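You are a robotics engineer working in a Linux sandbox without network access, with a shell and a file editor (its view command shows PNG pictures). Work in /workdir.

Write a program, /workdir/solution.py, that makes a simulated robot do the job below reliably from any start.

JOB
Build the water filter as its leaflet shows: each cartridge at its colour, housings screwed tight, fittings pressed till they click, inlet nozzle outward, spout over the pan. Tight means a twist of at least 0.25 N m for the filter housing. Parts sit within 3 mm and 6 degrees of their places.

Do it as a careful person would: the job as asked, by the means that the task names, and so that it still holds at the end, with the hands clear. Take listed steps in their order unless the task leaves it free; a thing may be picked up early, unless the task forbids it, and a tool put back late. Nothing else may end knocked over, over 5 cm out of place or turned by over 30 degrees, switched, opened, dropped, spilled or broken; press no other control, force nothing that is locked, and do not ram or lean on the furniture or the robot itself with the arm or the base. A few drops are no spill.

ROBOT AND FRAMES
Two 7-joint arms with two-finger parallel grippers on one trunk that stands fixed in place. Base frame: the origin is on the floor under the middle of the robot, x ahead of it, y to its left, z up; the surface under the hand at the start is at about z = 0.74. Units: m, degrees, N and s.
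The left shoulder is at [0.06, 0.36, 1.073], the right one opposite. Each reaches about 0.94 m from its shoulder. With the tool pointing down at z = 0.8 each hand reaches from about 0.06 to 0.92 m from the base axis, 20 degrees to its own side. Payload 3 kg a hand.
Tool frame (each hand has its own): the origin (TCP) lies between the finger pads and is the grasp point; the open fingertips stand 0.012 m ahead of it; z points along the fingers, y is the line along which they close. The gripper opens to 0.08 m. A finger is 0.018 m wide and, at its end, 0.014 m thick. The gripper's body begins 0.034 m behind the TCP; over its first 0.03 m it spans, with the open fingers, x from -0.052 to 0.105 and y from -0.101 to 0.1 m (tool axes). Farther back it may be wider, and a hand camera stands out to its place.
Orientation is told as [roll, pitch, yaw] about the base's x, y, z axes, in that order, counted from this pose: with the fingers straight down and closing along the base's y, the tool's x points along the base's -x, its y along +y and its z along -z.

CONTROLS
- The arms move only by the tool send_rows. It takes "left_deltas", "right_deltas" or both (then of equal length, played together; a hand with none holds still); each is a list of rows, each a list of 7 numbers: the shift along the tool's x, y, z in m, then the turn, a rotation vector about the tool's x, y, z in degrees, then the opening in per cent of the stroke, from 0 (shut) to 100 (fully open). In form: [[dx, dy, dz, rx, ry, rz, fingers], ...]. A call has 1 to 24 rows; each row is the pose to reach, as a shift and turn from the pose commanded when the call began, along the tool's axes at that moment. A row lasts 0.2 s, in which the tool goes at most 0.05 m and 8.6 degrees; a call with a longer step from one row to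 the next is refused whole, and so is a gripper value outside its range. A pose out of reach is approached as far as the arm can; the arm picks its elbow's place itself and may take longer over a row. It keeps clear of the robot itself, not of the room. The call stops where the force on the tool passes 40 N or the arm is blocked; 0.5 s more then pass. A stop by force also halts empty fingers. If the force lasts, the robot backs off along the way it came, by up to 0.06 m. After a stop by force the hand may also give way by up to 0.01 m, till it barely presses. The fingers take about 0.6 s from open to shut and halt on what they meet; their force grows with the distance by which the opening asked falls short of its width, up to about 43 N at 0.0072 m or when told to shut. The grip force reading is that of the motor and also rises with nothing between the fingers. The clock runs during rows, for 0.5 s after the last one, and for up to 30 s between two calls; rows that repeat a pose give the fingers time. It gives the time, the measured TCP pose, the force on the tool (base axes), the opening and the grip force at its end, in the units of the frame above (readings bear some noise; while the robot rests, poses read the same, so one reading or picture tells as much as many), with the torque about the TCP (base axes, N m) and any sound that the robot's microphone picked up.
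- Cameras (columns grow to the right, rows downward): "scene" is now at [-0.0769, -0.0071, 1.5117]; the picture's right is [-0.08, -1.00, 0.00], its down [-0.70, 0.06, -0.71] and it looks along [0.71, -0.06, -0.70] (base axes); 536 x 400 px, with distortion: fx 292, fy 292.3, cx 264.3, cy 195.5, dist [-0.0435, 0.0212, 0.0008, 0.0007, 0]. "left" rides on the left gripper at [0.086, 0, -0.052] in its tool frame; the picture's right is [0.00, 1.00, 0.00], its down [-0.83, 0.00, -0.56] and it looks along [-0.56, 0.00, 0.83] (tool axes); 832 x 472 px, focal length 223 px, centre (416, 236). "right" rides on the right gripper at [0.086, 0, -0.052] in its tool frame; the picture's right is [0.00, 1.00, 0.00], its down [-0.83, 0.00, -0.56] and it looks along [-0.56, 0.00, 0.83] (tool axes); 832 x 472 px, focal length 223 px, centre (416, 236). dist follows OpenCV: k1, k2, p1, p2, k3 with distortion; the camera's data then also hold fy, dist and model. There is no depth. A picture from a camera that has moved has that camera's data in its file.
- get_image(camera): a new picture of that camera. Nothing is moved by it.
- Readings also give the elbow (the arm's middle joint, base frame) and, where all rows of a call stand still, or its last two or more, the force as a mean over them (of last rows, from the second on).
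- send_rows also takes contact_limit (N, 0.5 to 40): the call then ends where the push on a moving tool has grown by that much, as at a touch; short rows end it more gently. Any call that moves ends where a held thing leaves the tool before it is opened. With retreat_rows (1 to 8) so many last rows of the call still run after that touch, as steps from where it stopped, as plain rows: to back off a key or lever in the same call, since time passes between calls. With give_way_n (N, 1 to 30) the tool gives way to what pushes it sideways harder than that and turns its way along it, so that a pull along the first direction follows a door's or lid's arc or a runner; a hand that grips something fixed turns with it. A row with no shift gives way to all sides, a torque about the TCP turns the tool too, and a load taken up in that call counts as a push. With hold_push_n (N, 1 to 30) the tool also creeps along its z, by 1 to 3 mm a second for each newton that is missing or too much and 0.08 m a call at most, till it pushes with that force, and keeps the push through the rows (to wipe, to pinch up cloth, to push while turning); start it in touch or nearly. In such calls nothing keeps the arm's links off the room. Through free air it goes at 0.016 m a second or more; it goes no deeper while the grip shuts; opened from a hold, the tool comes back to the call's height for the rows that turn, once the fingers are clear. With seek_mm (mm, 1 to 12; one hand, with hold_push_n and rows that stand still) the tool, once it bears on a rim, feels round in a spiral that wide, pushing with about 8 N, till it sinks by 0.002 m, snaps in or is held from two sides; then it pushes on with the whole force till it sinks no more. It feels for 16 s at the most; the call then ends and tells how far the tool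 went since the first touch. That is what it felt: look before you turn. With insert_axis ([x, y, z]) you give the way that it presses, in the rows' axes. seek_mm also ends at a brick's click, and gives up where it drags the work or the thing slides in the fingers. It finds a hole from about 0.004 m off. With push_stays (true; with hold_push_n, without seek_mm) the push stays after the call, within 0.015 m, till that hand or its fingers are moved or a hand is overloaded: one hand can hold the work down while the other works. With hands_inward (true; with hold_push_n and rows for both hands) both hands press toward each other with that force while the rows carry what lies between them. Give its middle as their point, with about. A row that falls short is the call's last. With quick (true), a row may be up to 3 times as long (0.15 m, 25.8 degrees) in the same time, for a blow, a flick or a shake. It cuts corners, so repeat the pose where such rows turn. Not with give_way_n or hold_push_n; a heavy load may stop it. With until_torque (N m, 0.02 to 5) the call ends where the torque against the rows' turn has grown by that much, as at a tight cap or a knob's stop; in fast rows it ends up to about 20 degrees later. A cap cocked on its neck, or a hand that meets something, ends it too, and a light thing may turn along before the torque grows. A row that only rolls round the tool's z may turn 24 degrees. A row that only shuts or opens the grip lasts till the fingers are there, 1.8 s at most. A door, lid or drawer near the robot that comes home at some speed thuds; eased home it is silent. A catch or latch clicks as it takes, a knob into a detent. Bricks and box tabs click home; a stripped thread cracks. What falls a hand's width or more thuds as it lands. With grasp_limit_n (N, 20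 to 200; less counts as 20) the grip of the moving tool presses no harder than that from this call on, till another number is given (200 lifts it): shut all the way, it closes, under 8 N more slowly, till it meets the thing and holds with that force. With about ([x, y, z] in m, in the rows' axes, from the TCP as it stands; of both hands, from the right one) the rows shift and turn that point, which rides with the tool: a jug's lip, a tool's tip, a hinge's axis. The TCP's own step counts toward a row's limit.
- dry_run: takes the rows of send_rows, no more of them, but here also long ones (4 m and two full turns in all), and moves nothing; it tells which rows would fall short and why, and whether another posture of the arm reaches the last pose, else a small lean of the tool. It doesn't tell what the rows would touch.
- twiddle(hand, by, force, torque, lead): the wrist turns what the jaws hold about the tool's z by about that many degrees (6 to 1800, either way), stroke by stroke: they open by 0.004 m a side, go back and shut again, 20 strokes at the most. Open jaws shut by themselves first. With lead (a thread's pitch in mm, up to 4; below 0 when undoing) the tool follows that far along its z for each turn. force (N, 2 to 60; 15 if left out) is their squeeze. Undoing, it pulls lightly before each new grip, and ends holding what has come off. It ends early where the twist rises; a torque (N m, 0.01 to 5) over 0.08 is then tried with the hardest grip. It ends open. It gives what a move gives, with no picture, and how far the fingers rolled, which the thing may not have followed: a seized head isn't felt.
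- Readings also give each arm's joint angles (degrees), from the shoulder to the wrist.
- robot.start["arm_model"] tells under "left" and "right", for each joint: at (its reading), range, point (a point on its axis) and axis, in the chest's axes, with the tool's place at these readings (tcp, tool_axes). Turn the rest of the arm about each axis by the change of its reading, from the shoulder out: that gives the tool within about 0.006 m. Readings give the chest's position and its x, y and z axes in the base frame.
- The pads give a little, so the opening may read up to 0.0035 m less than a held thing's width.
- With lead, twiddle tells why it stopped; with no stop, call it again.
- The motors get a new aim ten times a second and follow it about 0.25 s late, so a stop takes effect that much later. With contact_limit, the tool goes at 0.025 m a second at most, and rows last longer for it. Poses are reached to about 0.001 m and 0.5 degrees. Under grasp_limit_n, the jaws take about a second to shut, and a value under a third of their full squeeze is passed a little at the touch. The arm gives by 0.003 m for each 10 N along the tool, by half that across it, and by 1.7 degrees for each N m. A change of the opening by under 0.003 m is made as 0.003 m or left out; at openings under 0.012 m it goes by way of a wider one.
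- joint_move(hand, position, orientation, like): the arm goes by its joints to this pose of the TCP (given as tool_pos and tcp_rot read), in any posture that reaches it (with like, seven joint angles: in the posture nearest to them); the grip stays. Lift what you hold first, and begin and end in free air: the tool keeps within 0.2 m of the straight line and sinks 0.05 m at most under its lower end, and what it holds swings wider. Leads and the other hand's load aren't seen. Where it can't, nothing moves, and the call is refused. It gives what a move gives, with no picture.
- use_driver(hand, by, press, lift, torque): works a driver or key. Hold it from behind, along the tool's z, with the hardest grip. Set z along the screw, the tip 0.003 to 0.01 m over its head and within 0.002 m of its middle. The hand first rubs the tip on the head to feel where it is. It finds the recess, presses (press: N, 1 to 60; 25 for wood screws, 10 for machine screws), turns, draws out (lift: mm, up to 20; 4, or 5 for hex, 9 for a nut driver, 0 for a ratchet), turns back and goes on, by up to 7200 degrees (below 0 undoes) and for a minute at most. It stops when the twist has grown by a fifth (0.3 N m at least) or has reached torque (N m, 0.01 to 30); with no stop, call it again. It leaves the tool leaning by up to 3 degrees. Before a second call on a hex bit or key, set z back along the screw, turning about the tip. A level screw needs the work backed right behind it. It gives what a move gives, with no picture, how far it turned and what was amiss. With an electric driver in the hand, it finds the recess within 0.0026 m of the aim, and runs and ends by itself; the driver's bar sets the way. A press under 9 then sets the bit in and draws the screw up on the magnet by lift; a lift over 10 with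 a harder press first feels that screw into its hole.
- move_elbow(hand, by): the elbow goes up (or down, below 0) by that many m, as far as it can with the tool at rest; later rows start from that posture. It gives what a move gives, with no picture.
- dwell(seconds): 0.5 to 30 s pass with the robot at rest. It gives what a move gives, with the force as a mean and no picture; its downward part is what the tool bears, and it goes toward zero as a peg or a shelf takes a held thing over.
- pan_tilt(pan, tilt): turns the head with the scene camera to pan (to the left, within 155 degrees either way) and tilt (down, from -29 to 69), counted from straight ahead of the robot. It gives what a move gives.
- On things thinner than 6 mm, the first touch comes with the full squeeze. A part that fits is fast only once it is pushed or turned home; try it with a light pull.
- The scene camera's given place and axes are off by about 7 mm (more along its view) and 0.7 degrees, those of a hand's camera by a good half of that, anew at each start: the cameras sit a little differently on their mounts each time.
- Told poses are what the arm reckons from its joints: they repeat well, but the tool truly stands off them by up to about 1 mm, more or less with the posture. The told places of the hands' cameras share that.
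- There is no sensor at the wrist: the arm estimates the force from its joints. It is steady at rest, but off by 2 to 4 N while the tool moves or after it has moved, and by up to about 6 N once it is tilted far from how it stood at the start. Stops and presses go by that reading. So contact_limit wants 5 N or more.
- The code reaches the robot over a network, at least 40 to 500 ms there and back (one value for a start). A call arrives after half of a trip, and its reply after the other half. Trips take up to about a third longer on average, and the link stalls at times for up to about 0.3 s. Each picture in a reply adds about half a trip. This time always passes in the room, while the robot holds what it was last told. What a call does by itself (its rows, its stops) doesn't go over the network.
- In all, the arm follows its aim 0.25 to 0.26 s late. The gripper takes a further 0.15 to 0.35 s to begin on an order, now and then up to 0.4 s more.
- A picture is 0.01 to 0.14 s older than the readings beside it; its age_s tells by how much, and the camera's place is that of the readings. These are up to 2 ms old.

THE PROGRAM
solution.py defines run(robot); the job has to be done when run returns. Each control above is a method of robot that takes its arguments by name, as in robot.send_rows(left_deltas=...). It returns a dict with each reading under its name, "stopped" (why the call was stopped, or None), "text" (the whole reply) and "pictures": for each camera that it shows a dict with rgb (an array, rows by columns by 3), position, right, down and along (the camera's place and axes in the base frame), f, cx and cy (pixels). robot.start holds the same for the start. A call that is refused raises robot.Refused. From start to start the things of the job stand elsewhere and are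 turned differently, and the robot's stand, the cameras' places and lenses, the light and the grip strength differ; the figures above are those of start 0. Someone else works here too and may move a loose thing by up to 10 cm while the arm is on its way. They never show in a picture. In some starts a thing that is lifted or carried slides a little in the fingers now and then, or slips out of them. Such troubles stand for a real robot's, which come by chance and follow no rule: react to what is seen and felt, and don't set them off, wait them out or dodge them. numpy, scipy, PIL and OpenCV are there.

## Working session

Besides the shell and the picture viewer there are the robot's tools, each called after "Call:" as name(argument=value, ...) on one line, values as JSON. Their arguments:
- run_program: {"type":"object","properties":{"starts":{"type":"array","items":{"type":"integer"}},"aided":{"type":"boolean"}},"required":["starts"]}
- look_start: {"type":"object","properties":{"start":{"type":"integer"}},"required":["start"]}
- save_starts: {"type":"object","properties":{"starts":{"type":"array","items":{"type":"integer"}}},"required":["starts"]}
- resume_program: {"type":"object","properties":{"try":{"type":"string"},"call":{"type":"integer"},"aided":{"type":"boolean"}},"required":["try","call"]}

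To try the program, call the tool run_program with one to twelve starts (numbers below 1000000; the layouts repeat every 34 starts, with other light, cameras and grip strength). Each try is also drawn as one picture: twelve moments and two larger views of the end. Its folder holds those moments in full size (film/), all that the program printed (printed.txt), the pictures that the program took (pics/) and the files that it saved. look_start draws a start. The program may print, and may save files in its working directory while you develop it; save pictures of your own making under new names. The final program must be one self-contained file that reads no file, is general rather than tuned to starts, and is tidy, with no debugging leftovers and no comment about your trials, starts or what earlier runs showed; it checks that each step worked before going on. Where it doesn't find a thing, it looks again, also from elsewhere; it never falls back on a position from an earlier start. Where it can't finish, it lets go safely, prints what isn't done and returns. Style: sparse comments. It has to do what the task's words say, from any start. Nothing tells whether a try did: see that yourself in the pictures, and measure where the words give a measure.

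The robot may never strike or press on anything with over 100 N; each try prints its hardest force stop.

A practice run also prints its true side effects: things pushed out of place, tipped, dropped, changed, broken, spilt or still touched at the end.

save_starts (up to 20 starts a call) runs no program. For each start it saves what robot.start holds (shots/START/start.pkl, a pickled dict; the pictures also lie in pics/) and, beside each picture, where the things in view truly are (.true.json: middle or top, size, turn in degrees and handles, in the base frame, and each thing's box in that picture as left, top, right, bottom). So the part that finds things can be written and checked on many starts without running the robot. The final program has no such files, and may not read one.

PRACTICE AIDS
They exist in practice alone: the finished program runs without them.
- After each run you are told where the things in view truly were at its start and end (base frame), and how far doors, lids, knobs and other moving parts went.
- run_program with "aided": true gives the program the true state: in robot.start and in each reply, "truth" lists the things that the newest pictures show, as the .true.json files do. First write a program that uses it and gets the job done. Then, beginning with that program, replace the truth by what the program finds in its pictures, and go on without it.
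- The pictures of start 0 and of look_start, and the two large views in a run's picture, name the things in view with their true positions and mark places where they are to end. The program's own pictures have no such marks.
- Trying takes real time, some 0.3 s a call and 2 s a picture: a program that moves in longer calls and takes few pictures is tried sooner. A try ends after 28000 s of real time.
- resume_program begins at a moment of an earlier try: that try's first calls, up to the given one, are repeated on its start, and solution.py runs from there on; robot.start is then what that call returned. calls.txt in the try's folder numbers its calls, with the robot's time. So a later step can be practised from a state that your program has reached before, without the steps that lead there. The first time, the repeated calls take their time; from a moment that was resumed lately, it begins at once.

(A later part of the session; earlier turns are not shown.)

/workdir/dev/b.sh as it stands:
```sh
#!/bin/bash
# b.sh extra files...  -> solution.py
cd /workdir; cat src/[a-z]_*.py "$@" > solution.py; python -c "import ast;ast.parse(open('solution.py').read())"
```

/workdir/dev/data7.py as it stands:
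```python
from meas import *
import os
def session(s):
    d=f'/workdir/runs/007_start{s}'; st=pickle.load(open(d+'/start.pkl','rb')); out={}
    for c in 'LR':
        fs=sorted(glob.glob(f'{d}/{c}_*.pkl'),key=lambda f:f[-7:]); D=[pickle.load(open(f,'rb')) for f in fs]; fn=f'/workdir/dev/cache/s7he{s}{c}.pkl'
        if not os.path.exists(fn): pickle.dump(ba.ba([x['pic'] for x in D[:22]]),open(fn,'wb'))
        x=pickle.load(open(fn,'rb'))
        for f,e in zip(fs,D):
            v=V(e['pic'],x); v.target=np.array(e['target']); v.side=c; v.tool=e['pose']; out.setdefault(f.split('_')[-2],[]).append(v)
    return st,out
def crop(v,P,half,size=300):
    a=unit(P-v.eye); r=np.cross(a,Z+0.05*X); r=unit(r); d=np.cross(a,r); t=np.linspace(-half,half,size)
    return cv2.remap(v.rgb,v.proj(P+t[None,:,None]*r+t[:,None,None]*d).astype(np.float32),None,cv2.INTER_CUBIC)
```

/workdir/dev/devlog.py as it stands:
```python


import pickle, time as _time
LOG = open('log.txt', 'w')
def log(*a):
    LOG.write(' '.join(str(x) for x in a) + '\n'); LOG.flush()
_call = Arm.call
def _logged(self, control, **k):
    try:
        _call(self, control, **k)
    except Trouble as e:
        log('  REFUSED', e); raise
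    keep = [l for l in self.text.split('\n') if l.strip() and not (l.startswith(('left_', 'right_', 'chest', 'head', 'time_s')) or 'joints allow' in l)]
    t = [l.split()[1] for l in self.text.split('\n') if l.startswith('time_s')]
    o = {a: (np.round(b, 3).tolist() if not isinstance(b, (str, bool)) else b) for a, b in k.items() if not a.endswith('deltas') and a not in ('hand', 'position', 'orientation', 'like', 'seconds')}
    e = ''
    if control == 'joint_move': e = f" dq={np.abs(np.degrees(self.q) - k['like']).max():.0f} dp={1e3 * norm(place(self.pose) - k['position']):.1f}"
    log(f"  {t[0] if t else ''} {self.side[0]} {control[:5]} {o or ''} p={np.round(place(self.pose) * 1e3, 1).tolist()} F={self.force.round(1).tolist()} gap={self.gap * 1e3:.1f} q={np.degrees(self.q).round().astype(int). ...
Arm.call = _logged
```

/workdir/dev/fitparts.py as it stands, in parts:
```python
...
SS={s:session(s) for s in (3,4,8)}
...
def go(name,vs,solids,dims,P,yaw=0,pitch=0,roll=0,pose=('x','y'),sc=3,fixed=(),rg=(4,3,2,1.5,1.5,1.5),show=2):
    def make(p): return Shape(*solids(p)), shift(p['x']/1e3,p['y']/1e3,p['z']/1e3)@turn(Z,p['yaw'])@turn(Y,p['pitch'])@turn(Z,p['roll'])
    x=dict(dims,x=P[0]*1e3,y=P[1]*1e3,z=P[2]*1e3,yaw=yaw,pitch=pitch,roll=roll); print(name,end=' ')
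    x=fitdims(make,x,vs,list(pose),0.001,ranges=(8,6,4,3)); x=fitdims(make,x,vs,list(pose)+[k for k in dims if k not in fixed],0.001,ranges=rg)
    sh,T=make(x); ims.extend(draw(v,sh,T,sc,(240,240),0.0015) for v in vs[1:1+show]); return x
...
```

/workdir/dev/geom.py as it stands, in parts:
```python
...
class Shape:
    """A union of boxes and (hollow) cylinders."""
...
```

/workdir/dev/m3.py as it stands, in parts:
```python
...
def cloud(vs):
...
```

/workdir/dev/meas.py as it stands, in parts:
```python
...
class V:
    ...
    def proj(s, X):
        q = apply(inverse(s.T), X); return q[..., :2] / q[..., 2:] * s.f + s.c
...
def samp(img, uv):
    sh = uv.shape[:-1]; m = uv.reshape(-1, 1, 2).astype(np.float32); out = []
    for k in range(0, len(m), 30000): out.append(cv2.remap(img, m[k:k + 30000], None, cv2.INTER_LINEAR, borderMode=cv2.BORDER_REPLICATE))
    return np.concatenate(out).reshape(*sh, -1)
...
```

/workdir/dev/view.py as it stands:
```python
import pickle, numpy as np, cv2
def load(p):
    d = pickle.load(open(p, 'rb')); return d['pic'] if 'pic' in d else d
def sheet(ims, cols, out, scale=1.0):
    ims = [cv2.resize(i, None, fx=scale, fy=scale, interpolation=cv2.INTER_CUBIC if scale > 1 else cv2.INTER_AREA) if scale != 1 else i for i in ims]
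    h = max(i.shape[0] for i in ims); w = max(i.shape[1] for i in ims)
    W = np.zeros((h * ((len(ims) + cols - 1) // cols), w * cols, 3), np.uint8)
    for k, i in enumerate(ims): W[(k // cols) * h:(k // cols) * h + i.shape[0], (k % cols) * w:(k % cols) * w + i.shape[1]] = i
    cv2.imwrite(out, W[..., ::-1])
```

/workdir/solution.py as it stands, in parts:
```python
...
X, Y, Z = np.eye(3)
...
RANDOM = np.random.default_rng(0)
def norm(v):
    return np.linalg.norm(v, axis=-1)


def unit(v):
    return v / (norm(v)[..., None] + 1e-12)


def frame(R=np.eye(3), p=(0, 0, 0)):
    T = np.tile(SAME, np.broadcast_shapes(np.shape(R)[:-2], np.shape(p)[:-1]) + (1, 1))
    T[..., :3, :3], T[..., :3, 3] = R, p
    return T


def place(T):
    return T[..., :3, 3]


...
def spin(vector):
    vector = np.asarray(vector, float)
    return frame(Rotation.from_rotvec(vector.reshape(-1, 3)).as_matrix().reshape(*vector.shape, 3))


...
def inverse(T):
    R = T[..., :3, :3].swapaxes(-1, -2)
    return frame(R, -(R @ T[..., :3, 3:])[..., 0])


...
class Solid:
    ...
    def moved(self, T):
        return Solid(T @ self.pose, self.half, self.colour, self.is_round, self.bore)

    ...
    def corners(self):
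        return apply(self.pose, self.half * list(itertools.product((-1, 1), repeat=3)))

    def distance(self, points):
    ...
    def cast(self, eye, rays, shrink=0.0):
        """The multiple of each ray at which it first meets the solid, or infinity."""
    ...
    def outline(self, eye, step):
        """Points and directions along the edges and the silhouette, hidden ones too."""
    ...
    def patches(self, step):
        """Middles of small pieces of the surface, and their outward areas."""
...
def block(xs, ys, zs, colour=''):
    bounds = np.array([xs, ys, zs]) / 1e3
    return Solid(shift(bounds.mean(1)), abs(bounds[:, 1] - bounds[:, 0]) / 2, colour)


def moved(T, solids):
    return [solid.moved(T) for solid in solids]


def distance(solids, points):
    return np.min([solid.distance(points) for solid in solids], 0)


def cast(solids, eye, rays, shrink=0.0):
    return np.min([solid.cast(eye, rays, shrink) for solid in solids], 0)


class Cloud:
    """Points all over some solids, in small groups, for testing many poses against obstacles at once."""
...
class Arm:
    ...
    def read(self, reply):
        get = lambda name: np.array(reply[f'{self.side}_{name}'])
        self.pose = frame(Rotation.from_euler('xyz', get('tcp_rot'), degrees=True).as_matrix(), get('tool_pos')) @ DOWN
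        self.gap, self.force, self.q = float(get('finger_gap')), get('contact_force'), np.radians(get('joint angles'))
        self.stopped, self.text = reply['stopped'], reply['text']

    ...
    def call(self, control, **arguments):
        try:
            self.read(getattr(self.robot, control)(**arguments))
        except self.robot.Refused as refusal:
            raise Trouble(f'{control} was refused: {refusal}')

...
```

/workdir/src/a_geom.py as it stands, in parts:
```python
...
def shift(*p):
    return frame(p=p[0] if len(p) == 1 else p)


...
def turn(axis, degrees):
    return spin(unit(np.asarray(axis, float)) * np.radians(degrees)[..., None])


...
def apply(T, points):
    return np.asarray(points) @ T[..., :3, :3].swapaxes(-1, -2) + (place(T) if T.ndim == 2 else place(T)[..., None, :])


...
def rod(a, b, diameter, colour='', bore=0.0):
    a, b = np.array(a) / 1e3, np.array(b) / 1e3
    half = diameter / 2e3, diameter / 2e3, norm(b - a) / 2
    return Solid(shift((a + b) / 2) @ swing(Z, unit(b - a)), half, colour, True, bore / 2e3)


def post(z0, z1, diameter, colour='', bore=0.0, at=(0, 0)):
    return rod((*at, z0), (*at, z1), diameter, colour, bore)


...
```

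View /tmp/a.png

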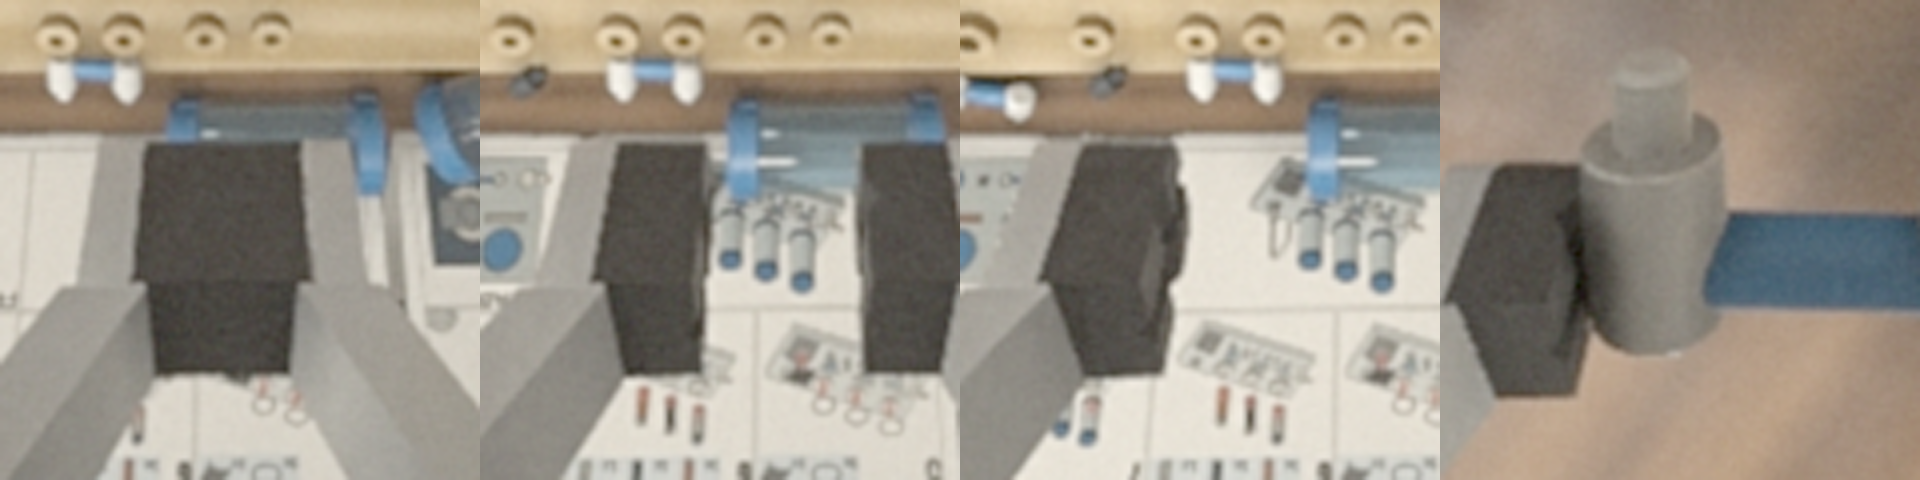

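```bash
cd /workdir/dev && cat > /tmp/s.py <<'E'
import sys; sys.path.insert(0,'/workdir/dev')
from fitparts import *
G=lambda s,n: SS[s][1][n]
d=pickle.load(open('d1L.pkl','rb')); vs=[V(load(f'../runs/006_start1/link_{k}.pkl'),d) for k in range(4)]
link=lambda p:[x for s in(-18,18) for x in (post(-15.5,p['a'],p['d1'],at=(0,s)),post(p['a'],p['h'],p['d2'],at=(0,s)))]+[rod((0,-18,p['z0']),(0,18,p['z0']),p['d3'])]
for y in (120,):
  go('link',vs,link,dict(a=-7,h=15.5,d1=8,d2=15,d3=9,z0=8),[.42,.25,.7475],y+180,90,pose=('x','y','z','yaw'),sc=2.5,show=3)
elbow=lambda p:[post(0,p['a'],p['D'],bore=p['b']),post(p['a'],p['h'],p['D2']),rod((0,0,p['n']),(0,p['e'],p['n']),p['d']),rod((0,p['e'],p['n']),(0,p['f'],p['n']),p['d2'])]
for s in (4,8):
  t=[t for t in SS[s][0]['truth'] if 'elbow' in t['name']][0]; print(t)
  vs=G(s,'elbow'); best_=None
  def make(p): return Shape(*elbow(dict(a=37,D=27,b=19.5,h=40,D2=22,n=32,e=27,f=30.5,d=12.5,d2=10.5))), shift(p['x']/1e3,p['y']/1e3,p['z']/1e3)@turn(Z,p['yaw'])@turn(Y,90)@turn(Z,p['roll'])
  res=[]
  for yaw in range(0,360,10):
    for roll in (20,-20,160,200):
      sh,T=make(dict(x=0,y=0,z=0,yaw=yaw,roll=roll)); c=np.array(t['centre'])-apply(T,[0,0.0085,0.02]); c[2]=0.7625; T=shift(c)@T
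      sc=0
      for v in vs:
        col=samp(v.rgb,v.proj(apply(T,np.array([[0,.029,.032],[0,0,.005],[0,0,.035]])))).astype(float); sc+=(col[0,0]-2*col[0,1]+col[1,2]+col[2,2])
      res.append((sc,yaw,roll,c))
  _,yaw,roll,c=max(res,key=lambda r:r[0])
  go('elbow',vs,elbow,dict(a=37,D=27,b=19.5,h=40,D2=22,n=32,e=27,f=30.5,d=12.5,d2=10.5),c,yaw,90,roll,pose=('x','y','z','yaw','roll'),sc=2.5)
sheet(ims,8,'/tmp/a.png')
E
python /tmp/s.py | cut -c1-260
```

```text
link n 691 med 0.71 {'x': 421.97, 'y': 248.02, 'z': 747.68, 'yaw': 299.5}
n 584 med 0.41 {'x': 421.97, 'y': 248.17, 'z': 747.39, 'yaw': 299.75, 'a': -6.05, 'h': 14.6, 'd1': 8.07, 'd2': 15.65, 'd3': 9.27, 'z0': 8.53}
{'name': 'inlet elbow', 'centre': [0.789, -0.226, 0.76], 'size': [0.044, 0.027, 0.04], 'yaw': -161.0, 'tilt': 90, 'foot_top_z': [0.741, 0.779]}
elbow n 424 med 1.1 {'x': 804.26, 'y': -209.1, 'z': 764.07, 'yaw': 205.22, 'roll': 13.24}
n 411 med 0.53 {'x': 804.99, 'y': -212.6, 'z': 764.08, 'yaw': 198.87, 'roll': 7.34, 'a': 36.25, 'D': 27.2, 'b': 19.5, 'h': 39.59, 'D2': 21.91, 'n': 28.35, 'e': 26.24, 'f': 26.27, 'd': 15.3, 'd2': 11.86}
{'name': 'inlet elbow', 'centre': [0.652, -0.333, 0.76], 'size': [0.044, 0.027, 0.04], 'yaw': -1.0, 'tilt': 90, 'foot_top_z': [0.741, 0.779]}
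elbow n 1130 med 0.79 {'x': 658.35, 'y': -312.77, 'z': 760.78, 'yaw': 269.13, 'roll': 195.22}
n 927 med 0.44 {'x': 658.33, 'y': -312.58, 'z': 760.69, 'yaw': 269.23, 'roll': 195.95, 'a': 36.85, 'D': 26.88, 'b': 20.9, 'h': 40.21, 'D2': 21.37, 'n': 32.1, 'e': 26.93, 'f': 30.68, 'd': 13.23, 'd2': 11.15}
```

View /tmp/a.png

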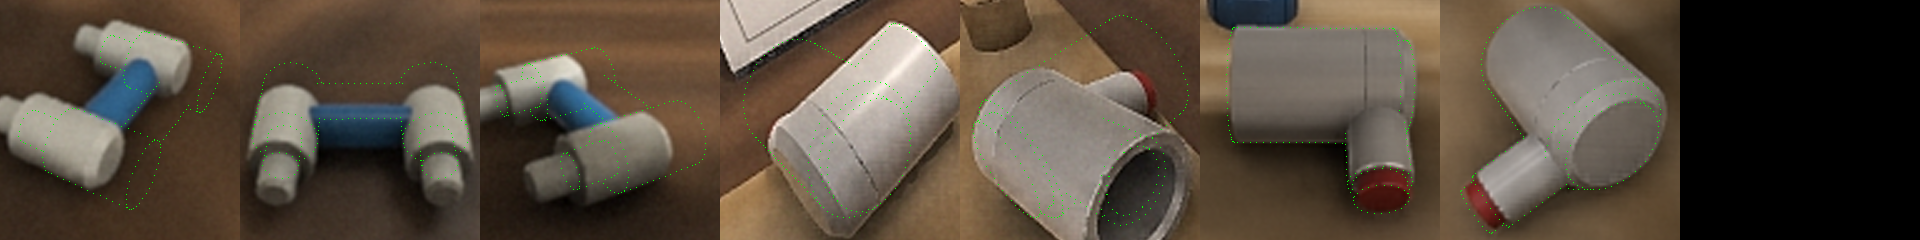

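```bash
cd /workdir
cat > src/b_models.py <<'E'


# The things. Places are in the frame of the filter's base: origin under its middle, z from the floor.

TABLE = 0.740
BOSSES = [(40, 125), (40, 40), (40, -45)]
RING_STANDS = [(-45, 340), (-45, 250), (50, -365)]


def tray(x, y, wall, zs, colour, at=(0, 0)):
    sides = [block((s * (x - wall), s * x), (-y, y), zs, colour) for s in (-1, 1)]
    sides += [block((-x, x), (s * (y - wall), s * y), zs, colour) for s in (-1, 1)]
    return moved(shift(at[0] / 1e3, at[1] / 1e3, 0), sides)


SOCKETS = [post(780, 793, 18.5, 'grey', 12, (-50, 150)),
           *[post(780, 791.3, 16.5, 'grey', 8.6, (-50, y)) for y in (110, 74, 44, 8, -24)],
           post(780, 791.4, 21.6, 'grey', 12.5, (-50, -66)), post(780, 797, 18.4, 'grey', 8.8, (45, -135)),
           *tray(34, 32, 3, (780, 784.4), 'grey', (-40, -135))]
MOUNTS = [solid for at in BOSSES for solid in (post(780, 791.7, 42.4, 'white', at=at), post(791.7, 808, 12.7, 'white', at=at))]
LABELS = [block((-5.75, 5.75), (y - 27.5, y + 27.5), (779.9, 780.3), colour)
          for (_, y), colour in zip(BOSSES, ('white', 'black', 'orange'))]
SLAB = [block((-80, 80), (-175, 175), (749, 780), 'pale')]
BOARD = [block((-90, 180), (-421, 421), (700, 749), 'board'),
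         *[post(749, 760.5, 21, 'board', 8, (143, y)) for y in (128, 92, 48, 12, -45)],
         post(749, 761.2, 25, 'board', 12, (143, -110)), post(749, 767, 18, 'board', 8, (155, -185)),
         *[solid for (x, y), d, w in [(at, 42.6, 28) for at in RING_STANDS] + [((135, -330), 18, 18)]
           for solid in (post(749, 760, d, 'board', at=(x, y)), block((x - 5, x + 5), (y - w, y + w), (749, 758), 'board'))]]
ROOM = [block((-500, 500), (-660, 640), (600, 740), 'table'),
        block((0, 30), (-900, 900), (0, 310), 'any').moved(shift(0.239, 0, TABLE) @ turn(Y, 30)),
        block((-600, 600), (635, 800), (0, 2000), 'any'),
        block((-103, 196), (-660, -437), (740, 845), 'any')]


def fingers(gap):
    g = gap * 500
    return [block((-x, x), (s * (g + y0), s * (g + y1)), zs, 'any') for s in (-1, 1) for x, y0, y1, zs in
            ((9, 0, 14, (-7, 12)), (10, 4, 19, (-14, -7)), (10.5, 5, 23, (-22, -14)), (10.5, 5, 26.5, (-40, -22)))]


def pads(gap):
    return [block((-9, 9), (s * (gap * 500 + 0.5), s * (gap * 500 + 8.5)), (-6.5, 10.5), 'black') for s in (-1, 1)]


PALM = [block((-22, 22), (-101, 101), (-44, -34), 'any'), block((-31, 31), (-103, 103), (-112, -44), 'any'),
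        block((-52, 0), (-19, 19), (-82, -46), 'any'),
        block((-16, 16), (-20, 20), (-26, 0), 'any').moved(shift(0.086, 0, -0.052) @ turn(Y, -34.3)),
        rod((28, 0, -95), (90, 0, -70), 24, 'any'), post(-170, -110, 92, 'any'),
        rod((0, 0, -138), (40, -95, -138), 50, 'any')]


def sphere_points(n):
    k = np.arange(n) + 0.5
    z, a = 1 - 2 * k / n, k * np.pi * (3 - 5 ** 0.5)
    return np.c_[np.sqrt(1 - z * z) * np.cos(a), np.sqrt(1 - z * z) * np.sin(a), z]


DIRECTIONS = sphere_points(160)


class Kind:
    """What a part looks like. It is written upright on z = 0 and kept about its middle.

    turns is how many places round z look alike (0: all); with ends, it is the same upside down.
    """

    def __init__(self, name, solids, turns=0, ends=False):
        self.name, self.turns, self.ends = name, turns, ends
        heights = np.vstack([s.outline(X, 1)[0] for s in solids])[:, 2]
        self.middle = (heights.min() + heights.max()) / 2
        self.solids = moved(shift(0, 0, -self.middle), solids)
        self.seen = [s for s in self.solids if s.colour != 'clear']
        step = np.sqrt(sum(norm(s.patches(0.01)[1]).sum() for s in self.seen) / 300)
        pieces = [(*s.patches(step), s.colour) for s in self.seen]
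        points, areas = np.vstack([p for p, _, _ in pieces]), np.vstack([a for _, a, _ in pieces])
        outer = distance(self.seen, points + unit(areas) * 3e-4) > 0
        self.points, self.areas = points[outer], areas[outer]
        self.colours = np.concatenate([[c] * len(p) for p, _, c in pieces])[outer]
        lifted = self.points + unit(self.areas) * 3e-4
        self.open_to = np.isinf(cast(self.seen, lifted, DIRECTIONS[:, None]))
        self.cloud = Cloud(self.solids, max(0.003, step))
        self.radius = norm(self.cloud.points).max()


def cartridge(name, body, caps):
    return Kind(name + ' cartridge', [post(0, 4, 32.6, caps, 14.5), post(4, 91, 32, body, 14.5),
                                      post(91, 95, 32.6, caps, 14.5)], ends=True)


def spout():
    bend = [(28.6 * np.cos(a), 28.6 * np.sin(a)) for a in np.radians([0, 22.5, 45, 67.5, 90])]
    path = [(0, 0, 33), *[(x - 28.6, 0, 114 + z) for x, z in bend], *[(-60.4 - x, 0, 114 + z) for x, z in bend[::-1]], (-89, 0, 100.5)]
    return Kind('spout', [post(0, 9, 8, 'metal'), post(9, 33, 18, 'metal'),
                          *[rod(a, b, 9.5, 'metal') for a, b in zip(path, path[1:])]], turns=1)


LINK = Kind('link tube', [*[solid for y in (-18, 18) for solid in (post(0, 9, 8, 'white', at=(0, y)), post(9, 30.6, 15.2, 'white', at=(0, y)))],
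                          rod((0, -18, 24), (0, 18, 24), 9, 'blue')], turns=2)
SIEVE = Kind('inlet sieve', [post(0, 26, 11, 'red')], ends=True)
VALVE = Kind('tap valve', [post(0, 10.3, 12, 'brass'), post(10.3, 21.7, 17.6, 'brass'), post(21.7, 32, 7.5, 'brass')])
STOPPER = Kind('flush stopper', [post(0, 9, 8, 'black'), post(9, 24.7, 15.6, 'black')])
ELBOW = Kind('inlet elbow', [post(0, 28, 27, 'white', 20), post(28, 37.5, 27, 'white'), post(37.5, 40, 22.5, 'white'),
                             rod((0, 10, 32), (0, 27, 32), 13, 'white'), rod((0, 27, 32), (0, 30.7, 32), 11, 'red')], turns=1)
COLLAR = Kind('spout collar', [post(0, 5.5, 33, 'metal', 19.6), post(5.5, 9, 28, 'metal', 19.6)])
PAN = Kind('drip pan', [block((-30, 30), (-28, 28), (0, 2.5), 'black'), *tray(30, 28, 3, (0, 18), 'black')], turns=2)
KNOB = Kind('tap knob', [post(0, 11, 29.5, 'blue', 8), post(11, 15, 29.5, 'blue'), post(15, 17, 26.5, 'blue')])
RING = Kind('sealing ring', [post(0, 4, 54, 'black', 44)], ends=True)
GRID = Kind('drip grid', [*[block((x - 2, x + 2), (-24, 24), (10, 12.5), 'metal') for x in range(-24, 25, 8)],
                          *[block((-26, 26), (s * 20, s * 23.5), (0, 10), 'metal') for s in (-1, 1)],
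                          block((-10, 10), (-1.25, 1.25), (12.5, 24.5), 'metal')], turns=2)
CARTRIDGES = [cartridge('sediment', 'white', 'blue'), cartridge('carbon', 'black', 'white'), cartridge('mineral', 'orange', 'white')]
HOUSING = Kind('filter housing', [post(0, 14, 55.3, 'blue', 46), post(14, 104.4, 51, 'clear', 46),
                                  post(104.4, 118, 55.3, 'blue'), post(118, 121, 51, 'blue')])
SPOUT = spout()
E
cat > src/c_vision.py <<'E'


# Seeing.

class View:
    """A picture of a hand camera."""

    def __init__(self, arm, picture):
        self.arm, self.rgb, self.tool, self.gap = arm, picture['rgb'], arm.told, arm.gap
        u, _, v = np.linalg.svd(np.c_[picture['right'], picture['down'], picture['along']])
        self.told = frame(u @ v, picture['position'])
        self.lens = np.array([[picture['f'], 0, picture['cx'] - 0.5], [0, picture['f'], picture['cy'] - 0.5], [0, 0, 1]])
        self.size = np.array(self.rgb.shape[1::-1])

    @property
    def pose(self):
        return shift(self.arm.offset) @ self.told @ self.arm.mount

    def pixels(self, points):
        """Where points in the camera's own frame show."""
        return (points @ self.lens.T)[..., :2] / np.maximum(points[..., 2:], 1e-3)

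    def project(self, points):
        return self.pixels(apply(inverse(self.pose), points))

    def hand(self):
        return moved(shift(self.arm.offset) @ self.tool, fingers(self.gap) + PALM[:2])

    def bounds(self, corners):
        """The pixel bounds of a box, as (left, top), (right, bottom)."""
        q = apply(inverse(self.pose), corners)
        front, back = q[q[:, 2] > 0.005], q[q[:, 2] <= 0.005]
        if not len(front):
            return np.zeros((2, 2), int)
        cut = front[:, None] + (back - front[:, None]) * (front[:, None, 2:] - 0.005) / (front[:, None, 2:] - back[:, 2:])
        pixels = self.pixels(np.vstack([front, cut.reshape(-1, 3)]))
        return np.clip([pixels.min(0), pixels.max(0) + 2], 0, self.size).astype(int)

    def render(self, solids, lo, hi):
        """Depth and colour of the solids between two pixels."""
        pose = self.pose
        grid = np.dstack(np.broadcast_arrays(np.arange(lo[0], hi[0]), np.arange(lo[1], hi[1])[:, None], 1))
        rays = grid @ (pose[:3, :3] @ np.linalg.inv(self.lens)).T
        depth, colour = np.full(grid.shape[:2], 9.0), np.full(grid.shape[:2], COLOUR['any'])
        for solid in solids:
            a, b = np.clip(self.bounds(solid.corners()), lo, hi) - lo
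            if (b > a).all():
                area = np.s_[a[1]:b[1], a[0]:b[0]]
                hit = solid.cast(place(pose), rays[area])
                colour[area][hit < depth[area]] = COLOUR[solid.colour]
                depth[area] = np.minimum(depth[area], hit)
        return depth, colour
COLOUR={n:i for i,n in enumerate('any table board pale grey white black blue red orange brass metal clear'.split())}
E
cat > dev/lib.py <<'E'
import glob, pickle, os, time, sys
for _f in sorted(glob.glob('/workdir/src/[a-z]_*.py')): exec(compile(open(_f).read(), _f, 'exec'))
from view import sheet, load
np.set_printoptions(precision=3, suppress=True, linewidth=200)
CAM = frame(np.array([[0, 1, 0], [-0.8265, 0, -0.563], [-0.563, 0, 0.8265]]).T, (0.086, 0, -0.052))
class FakeArm:
    def __init__(s, side, x=np.zeros(6)): s.side = side; s.mount = shift(x[:3]) @ spin(x[3:6]); s.offset = np.zeros(3); s.gap = 0.08; s.balance = np.ones(3)
def mkview(arm, d):
    P = d['pic']; arm.gap = d.get('gap', 0.08); arm.told = d.get('pose')
    v = View(arm, P)
    if v.tool is None: v.tool = v.told @ inverse(CAM)
    v.target = d.get('target'); return v
def session(s):
    d = f'/workdir/runs/007_start{s}'; st = pickle.load(open(d + '/start.pkl', 'rb')); out = {}
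    for c in 'LR':
        arm = FakeArm(c, pickle.load(open(f'/workdir/dev/cache/s7he{s}{c}.pkl', 'rb')))
        for f in sorted(glob.glob(f'{d}/{c}_*.pkl'), key=lambda f: f[-7:]): out.setdefault(f.split('_')[-2], []).append(mkview(arm, pickle.load(open(f, 'rb'))))
    return st, out
SETS = {int(d.split('start')[1]): d for d in sorted(glob.glob('/workdir/runs/00[45]_start*')) if os.path.exists(d + '/R4.pkl')}
def survey(s, cal=True):
    d = SETS[s]; st = pickle.load(open(d + '/start.pkl', 'rb')); out = {}
    for c in 'LR':
        arm = FakeArm(c, pickle.load(open(f'/workdir/dev/cache/he{s}{c}.pkl', 'rb')) if cal else np.zeros(6))
        out[c] = [mkview(arm, pickle.load(open(f'{d}/{c}{k}.pkl', 'rb'))) for k in range(5)]
    st['S'] = shift(st['C'] - [0.0005, 0, 0]); return st, out
def outline_px(v, solids, T, step=0.001):
    eye = apply(inverse(T), place(v.pose)); P = np.vstack([s.outline(eye, step)[0] for s in solids])
    ok = (cast(solids, eye, P - eye, 1e-4) > 0.999) & (distance(solids, P) > -1e-4); P = apply(T, P[ok]); return P[apply(inverse(v.pose), P)[:, 2] > 0.01]
def draw(v, solids, T, half=None, size=240, step=0.001, centre=None):
    P = outline_px(v, solids, T, step); c = place(T) if centre is None else np.array(centre); eye = place(v.pose)
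    half = half or norm(P - c).max() * 1.25
    a = unit(c - eye); r = unit(np.cross(a, Z + 0.05 * X)); d = np.cross(a, r); t = np.linspace(-half, half, size)
    im = cv2.remap(v.rgb, v.project(c + t[None, :, None] * r + t[:, None, None] * d).astype(np.float32), None, cv2.INTER_CUBIC)
    Q = eye + (P - eye) * (norm(c - eye) / ((P - eye) @ a))[:, None] - c
    uv = np.round((np.c_[Q @ r, Q @ d] / half + 1) / 2 * (size - 1)).astype(int); uv = uv[((uv >= 0) & (uv < size)).all(1)]
    im[uv[:, 1], uv[:, 0]] = (0, 255, 0); return im
def overlay(v, items, step=0.002):
    im = v.rgb.copy()
    for solids, T in items:
        uv = np.round(v.project(outline_px(v, solids, T, step))).astype(int); uv = uv[((uv >= 0) & (uv < v.size)).all(1)]; im[uv[:, 1], uv[:, 0]] = (0, 255, 0)
    return im
E
cat > /tmp/s.py <<'E'
import sys; sys.path.insert(0,'/workdir/dev')
from lib import *
KN={k.name:k for k in [SIEVE,PAN,RING,COLLAR,HOUSING,GRID,KNOB,VALVE,STOPPER,*CARTRIDGES]}
data={}
def gather(st,vs):
    S=st['S']; world=moved(S,ROOM+BOARD+SLAB+SOCKETS+MOUNTS+LABELS)+moved(S@shift(.155,-.185,.758+SPOUT.middle)@turn(Z,15),SPOUT.solids)
    for t in st['truth']:
        k=KN.get(t['name'])
        if k and t['tilt']==0: world+=moved(shift(t['centre'])@turn(Z,t['yaw']+90),k.solids)
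        elif k is VALVE: world+=moved(shift(.853,-.134,.747)@turn(X,90),k.solids)
        else: world.append(post(-25,25,70 if 'hous' not in t['name'] else 140,'any').moved(shift(t['centre'])))
    for c in 'LR':
        acc={}
        for v in vs:
            if v.arm.side!=c: continue
            d,l=v.render(world+v.hand(),np.zeros(2,int),v.size); f=np.log(cv2.GaussianBlur(v.rgb.astype(np.float32),(0,0),0.8)+6)
            for n,i in COLOUR.items():
                m=cv2.erode(((l==i)&(d<0.35)).astype(np.uint8),np.ones((3,3)))>0
                if m.any(): p=f[m]; acc.setdefault(n,[]).append(p[RANDOM.integers(len(p),size=min(300,len(p)))])
        w=np.median(np.vstack(acc['pale']),0); w-=w.mean()
        for n in acc: p=np.vstack(acc[n])-w; data.setdefault(n,[]).append(np.c_[p[:,0]-p[:,2],p[:,1]-(p[:,0]+p[:,2])/2,p.mean(1)])
for s in (3,8): st,vs=session(s); gather(st,[v for l in vs.values() for v in l][::2])
for s in (0,1,2,4,5,10,14,15): st,vs=survey(s); gather(st,vs['L'][::2]+vs['R'][::2])
pickle.dump(data,open('cache/colours.pkl','wb'))
im=np.zeros((3*300,4*440,3),np.uint8)
for k,n in enumerate(list(COLOUR)[1:]):
    p=np.vstack(data[n]); print(n,len(p),np.percentile(p,[10,50,90],axis=0).T.round(2).tolist())
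    H=np.histogram2d(p[:,1],p[:,0],(300,440),((-0.9,0.6),(-1.6,2.8)))[0][::-1]; H=cv2.GaussianBlur(H,(0,0),1); t=cv2.applyColorMap((255*(H/H.max())**0.4).astype(np.uint8),cv2.COLORMAP_INFERNO)[...,::-1].copy()
    t[20::50,::4]=90; t[::4,10::50]=90; t[120]=150; t[:,160]=150; cv2.putText(t,n,(5,15),0,0.6,(0,255,0)); im[k//4*300:k//4*300+300,k%4*440:k%4*440+440]=t
sheet([im],1,'/tmp/a.png',0.8)
E
cd dev; time python /tmp/s.py
```

```text
table 32400 [[0.36, 0.53, 0.64], [-0.04, -0.02, -0.0], [3.81, 4.23, 4.6]]
board 32400 [[0.46, 0.54, 0.63], [0.04, 0.06, 0.08], [4.24, 4.75, 5.03]]
pale 27900 [[-0.03, -0.01, 0.22], [-0.0, 0.0, 0.02], [4.46, 5.12, 5.38]]
grey 25335 [[-0.07, -0.03, -0.0], [-0.01, 0.0, 0.01], [3.86, 4.35, 4.87]]
white 28150 [[0.06, 0.1, 0.24], [-0.0, 0.0, 0.02], [4.41, 4.95, 5.33]]
black 29096 [[0.0, 0.1, 0.43], [-0.03, -0.01, 0.04], [3.18, 3.7, 4.75]]
blue 24156 [[-0.92, -0.75, -0.31], [0.01, 0.08, 0.12], [3.81, 4.27, 4.64]]
red 7341 [[0.85, 1.25, 1.4], [-0.45, -0.37, -0.1], [3.43, 3.94, 4.54]]
orange 25499 [[0.67, 1.11, 1.26], [-0.06, -0.02, 0.02], [3.84, 4.28, 4.74]]
brass 1809 [[0.53, 1.31, 1.88], [0.02, 0.32, 0.47], [3.21, 3.94, 4.77]]
metal 23172 [[0.03, 0.16, 0.57], [-0.02, 0.0, 0.06], [4.25, 4.76, 5.14]]
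clear 17192 [[-0.32, -0.08, 0.26], [-0.02, 0.02, 0.06], [3.87, 4.16, 4.57]]
real	0m4.759s
user	0m4.623s
sys	0m0.311s
```

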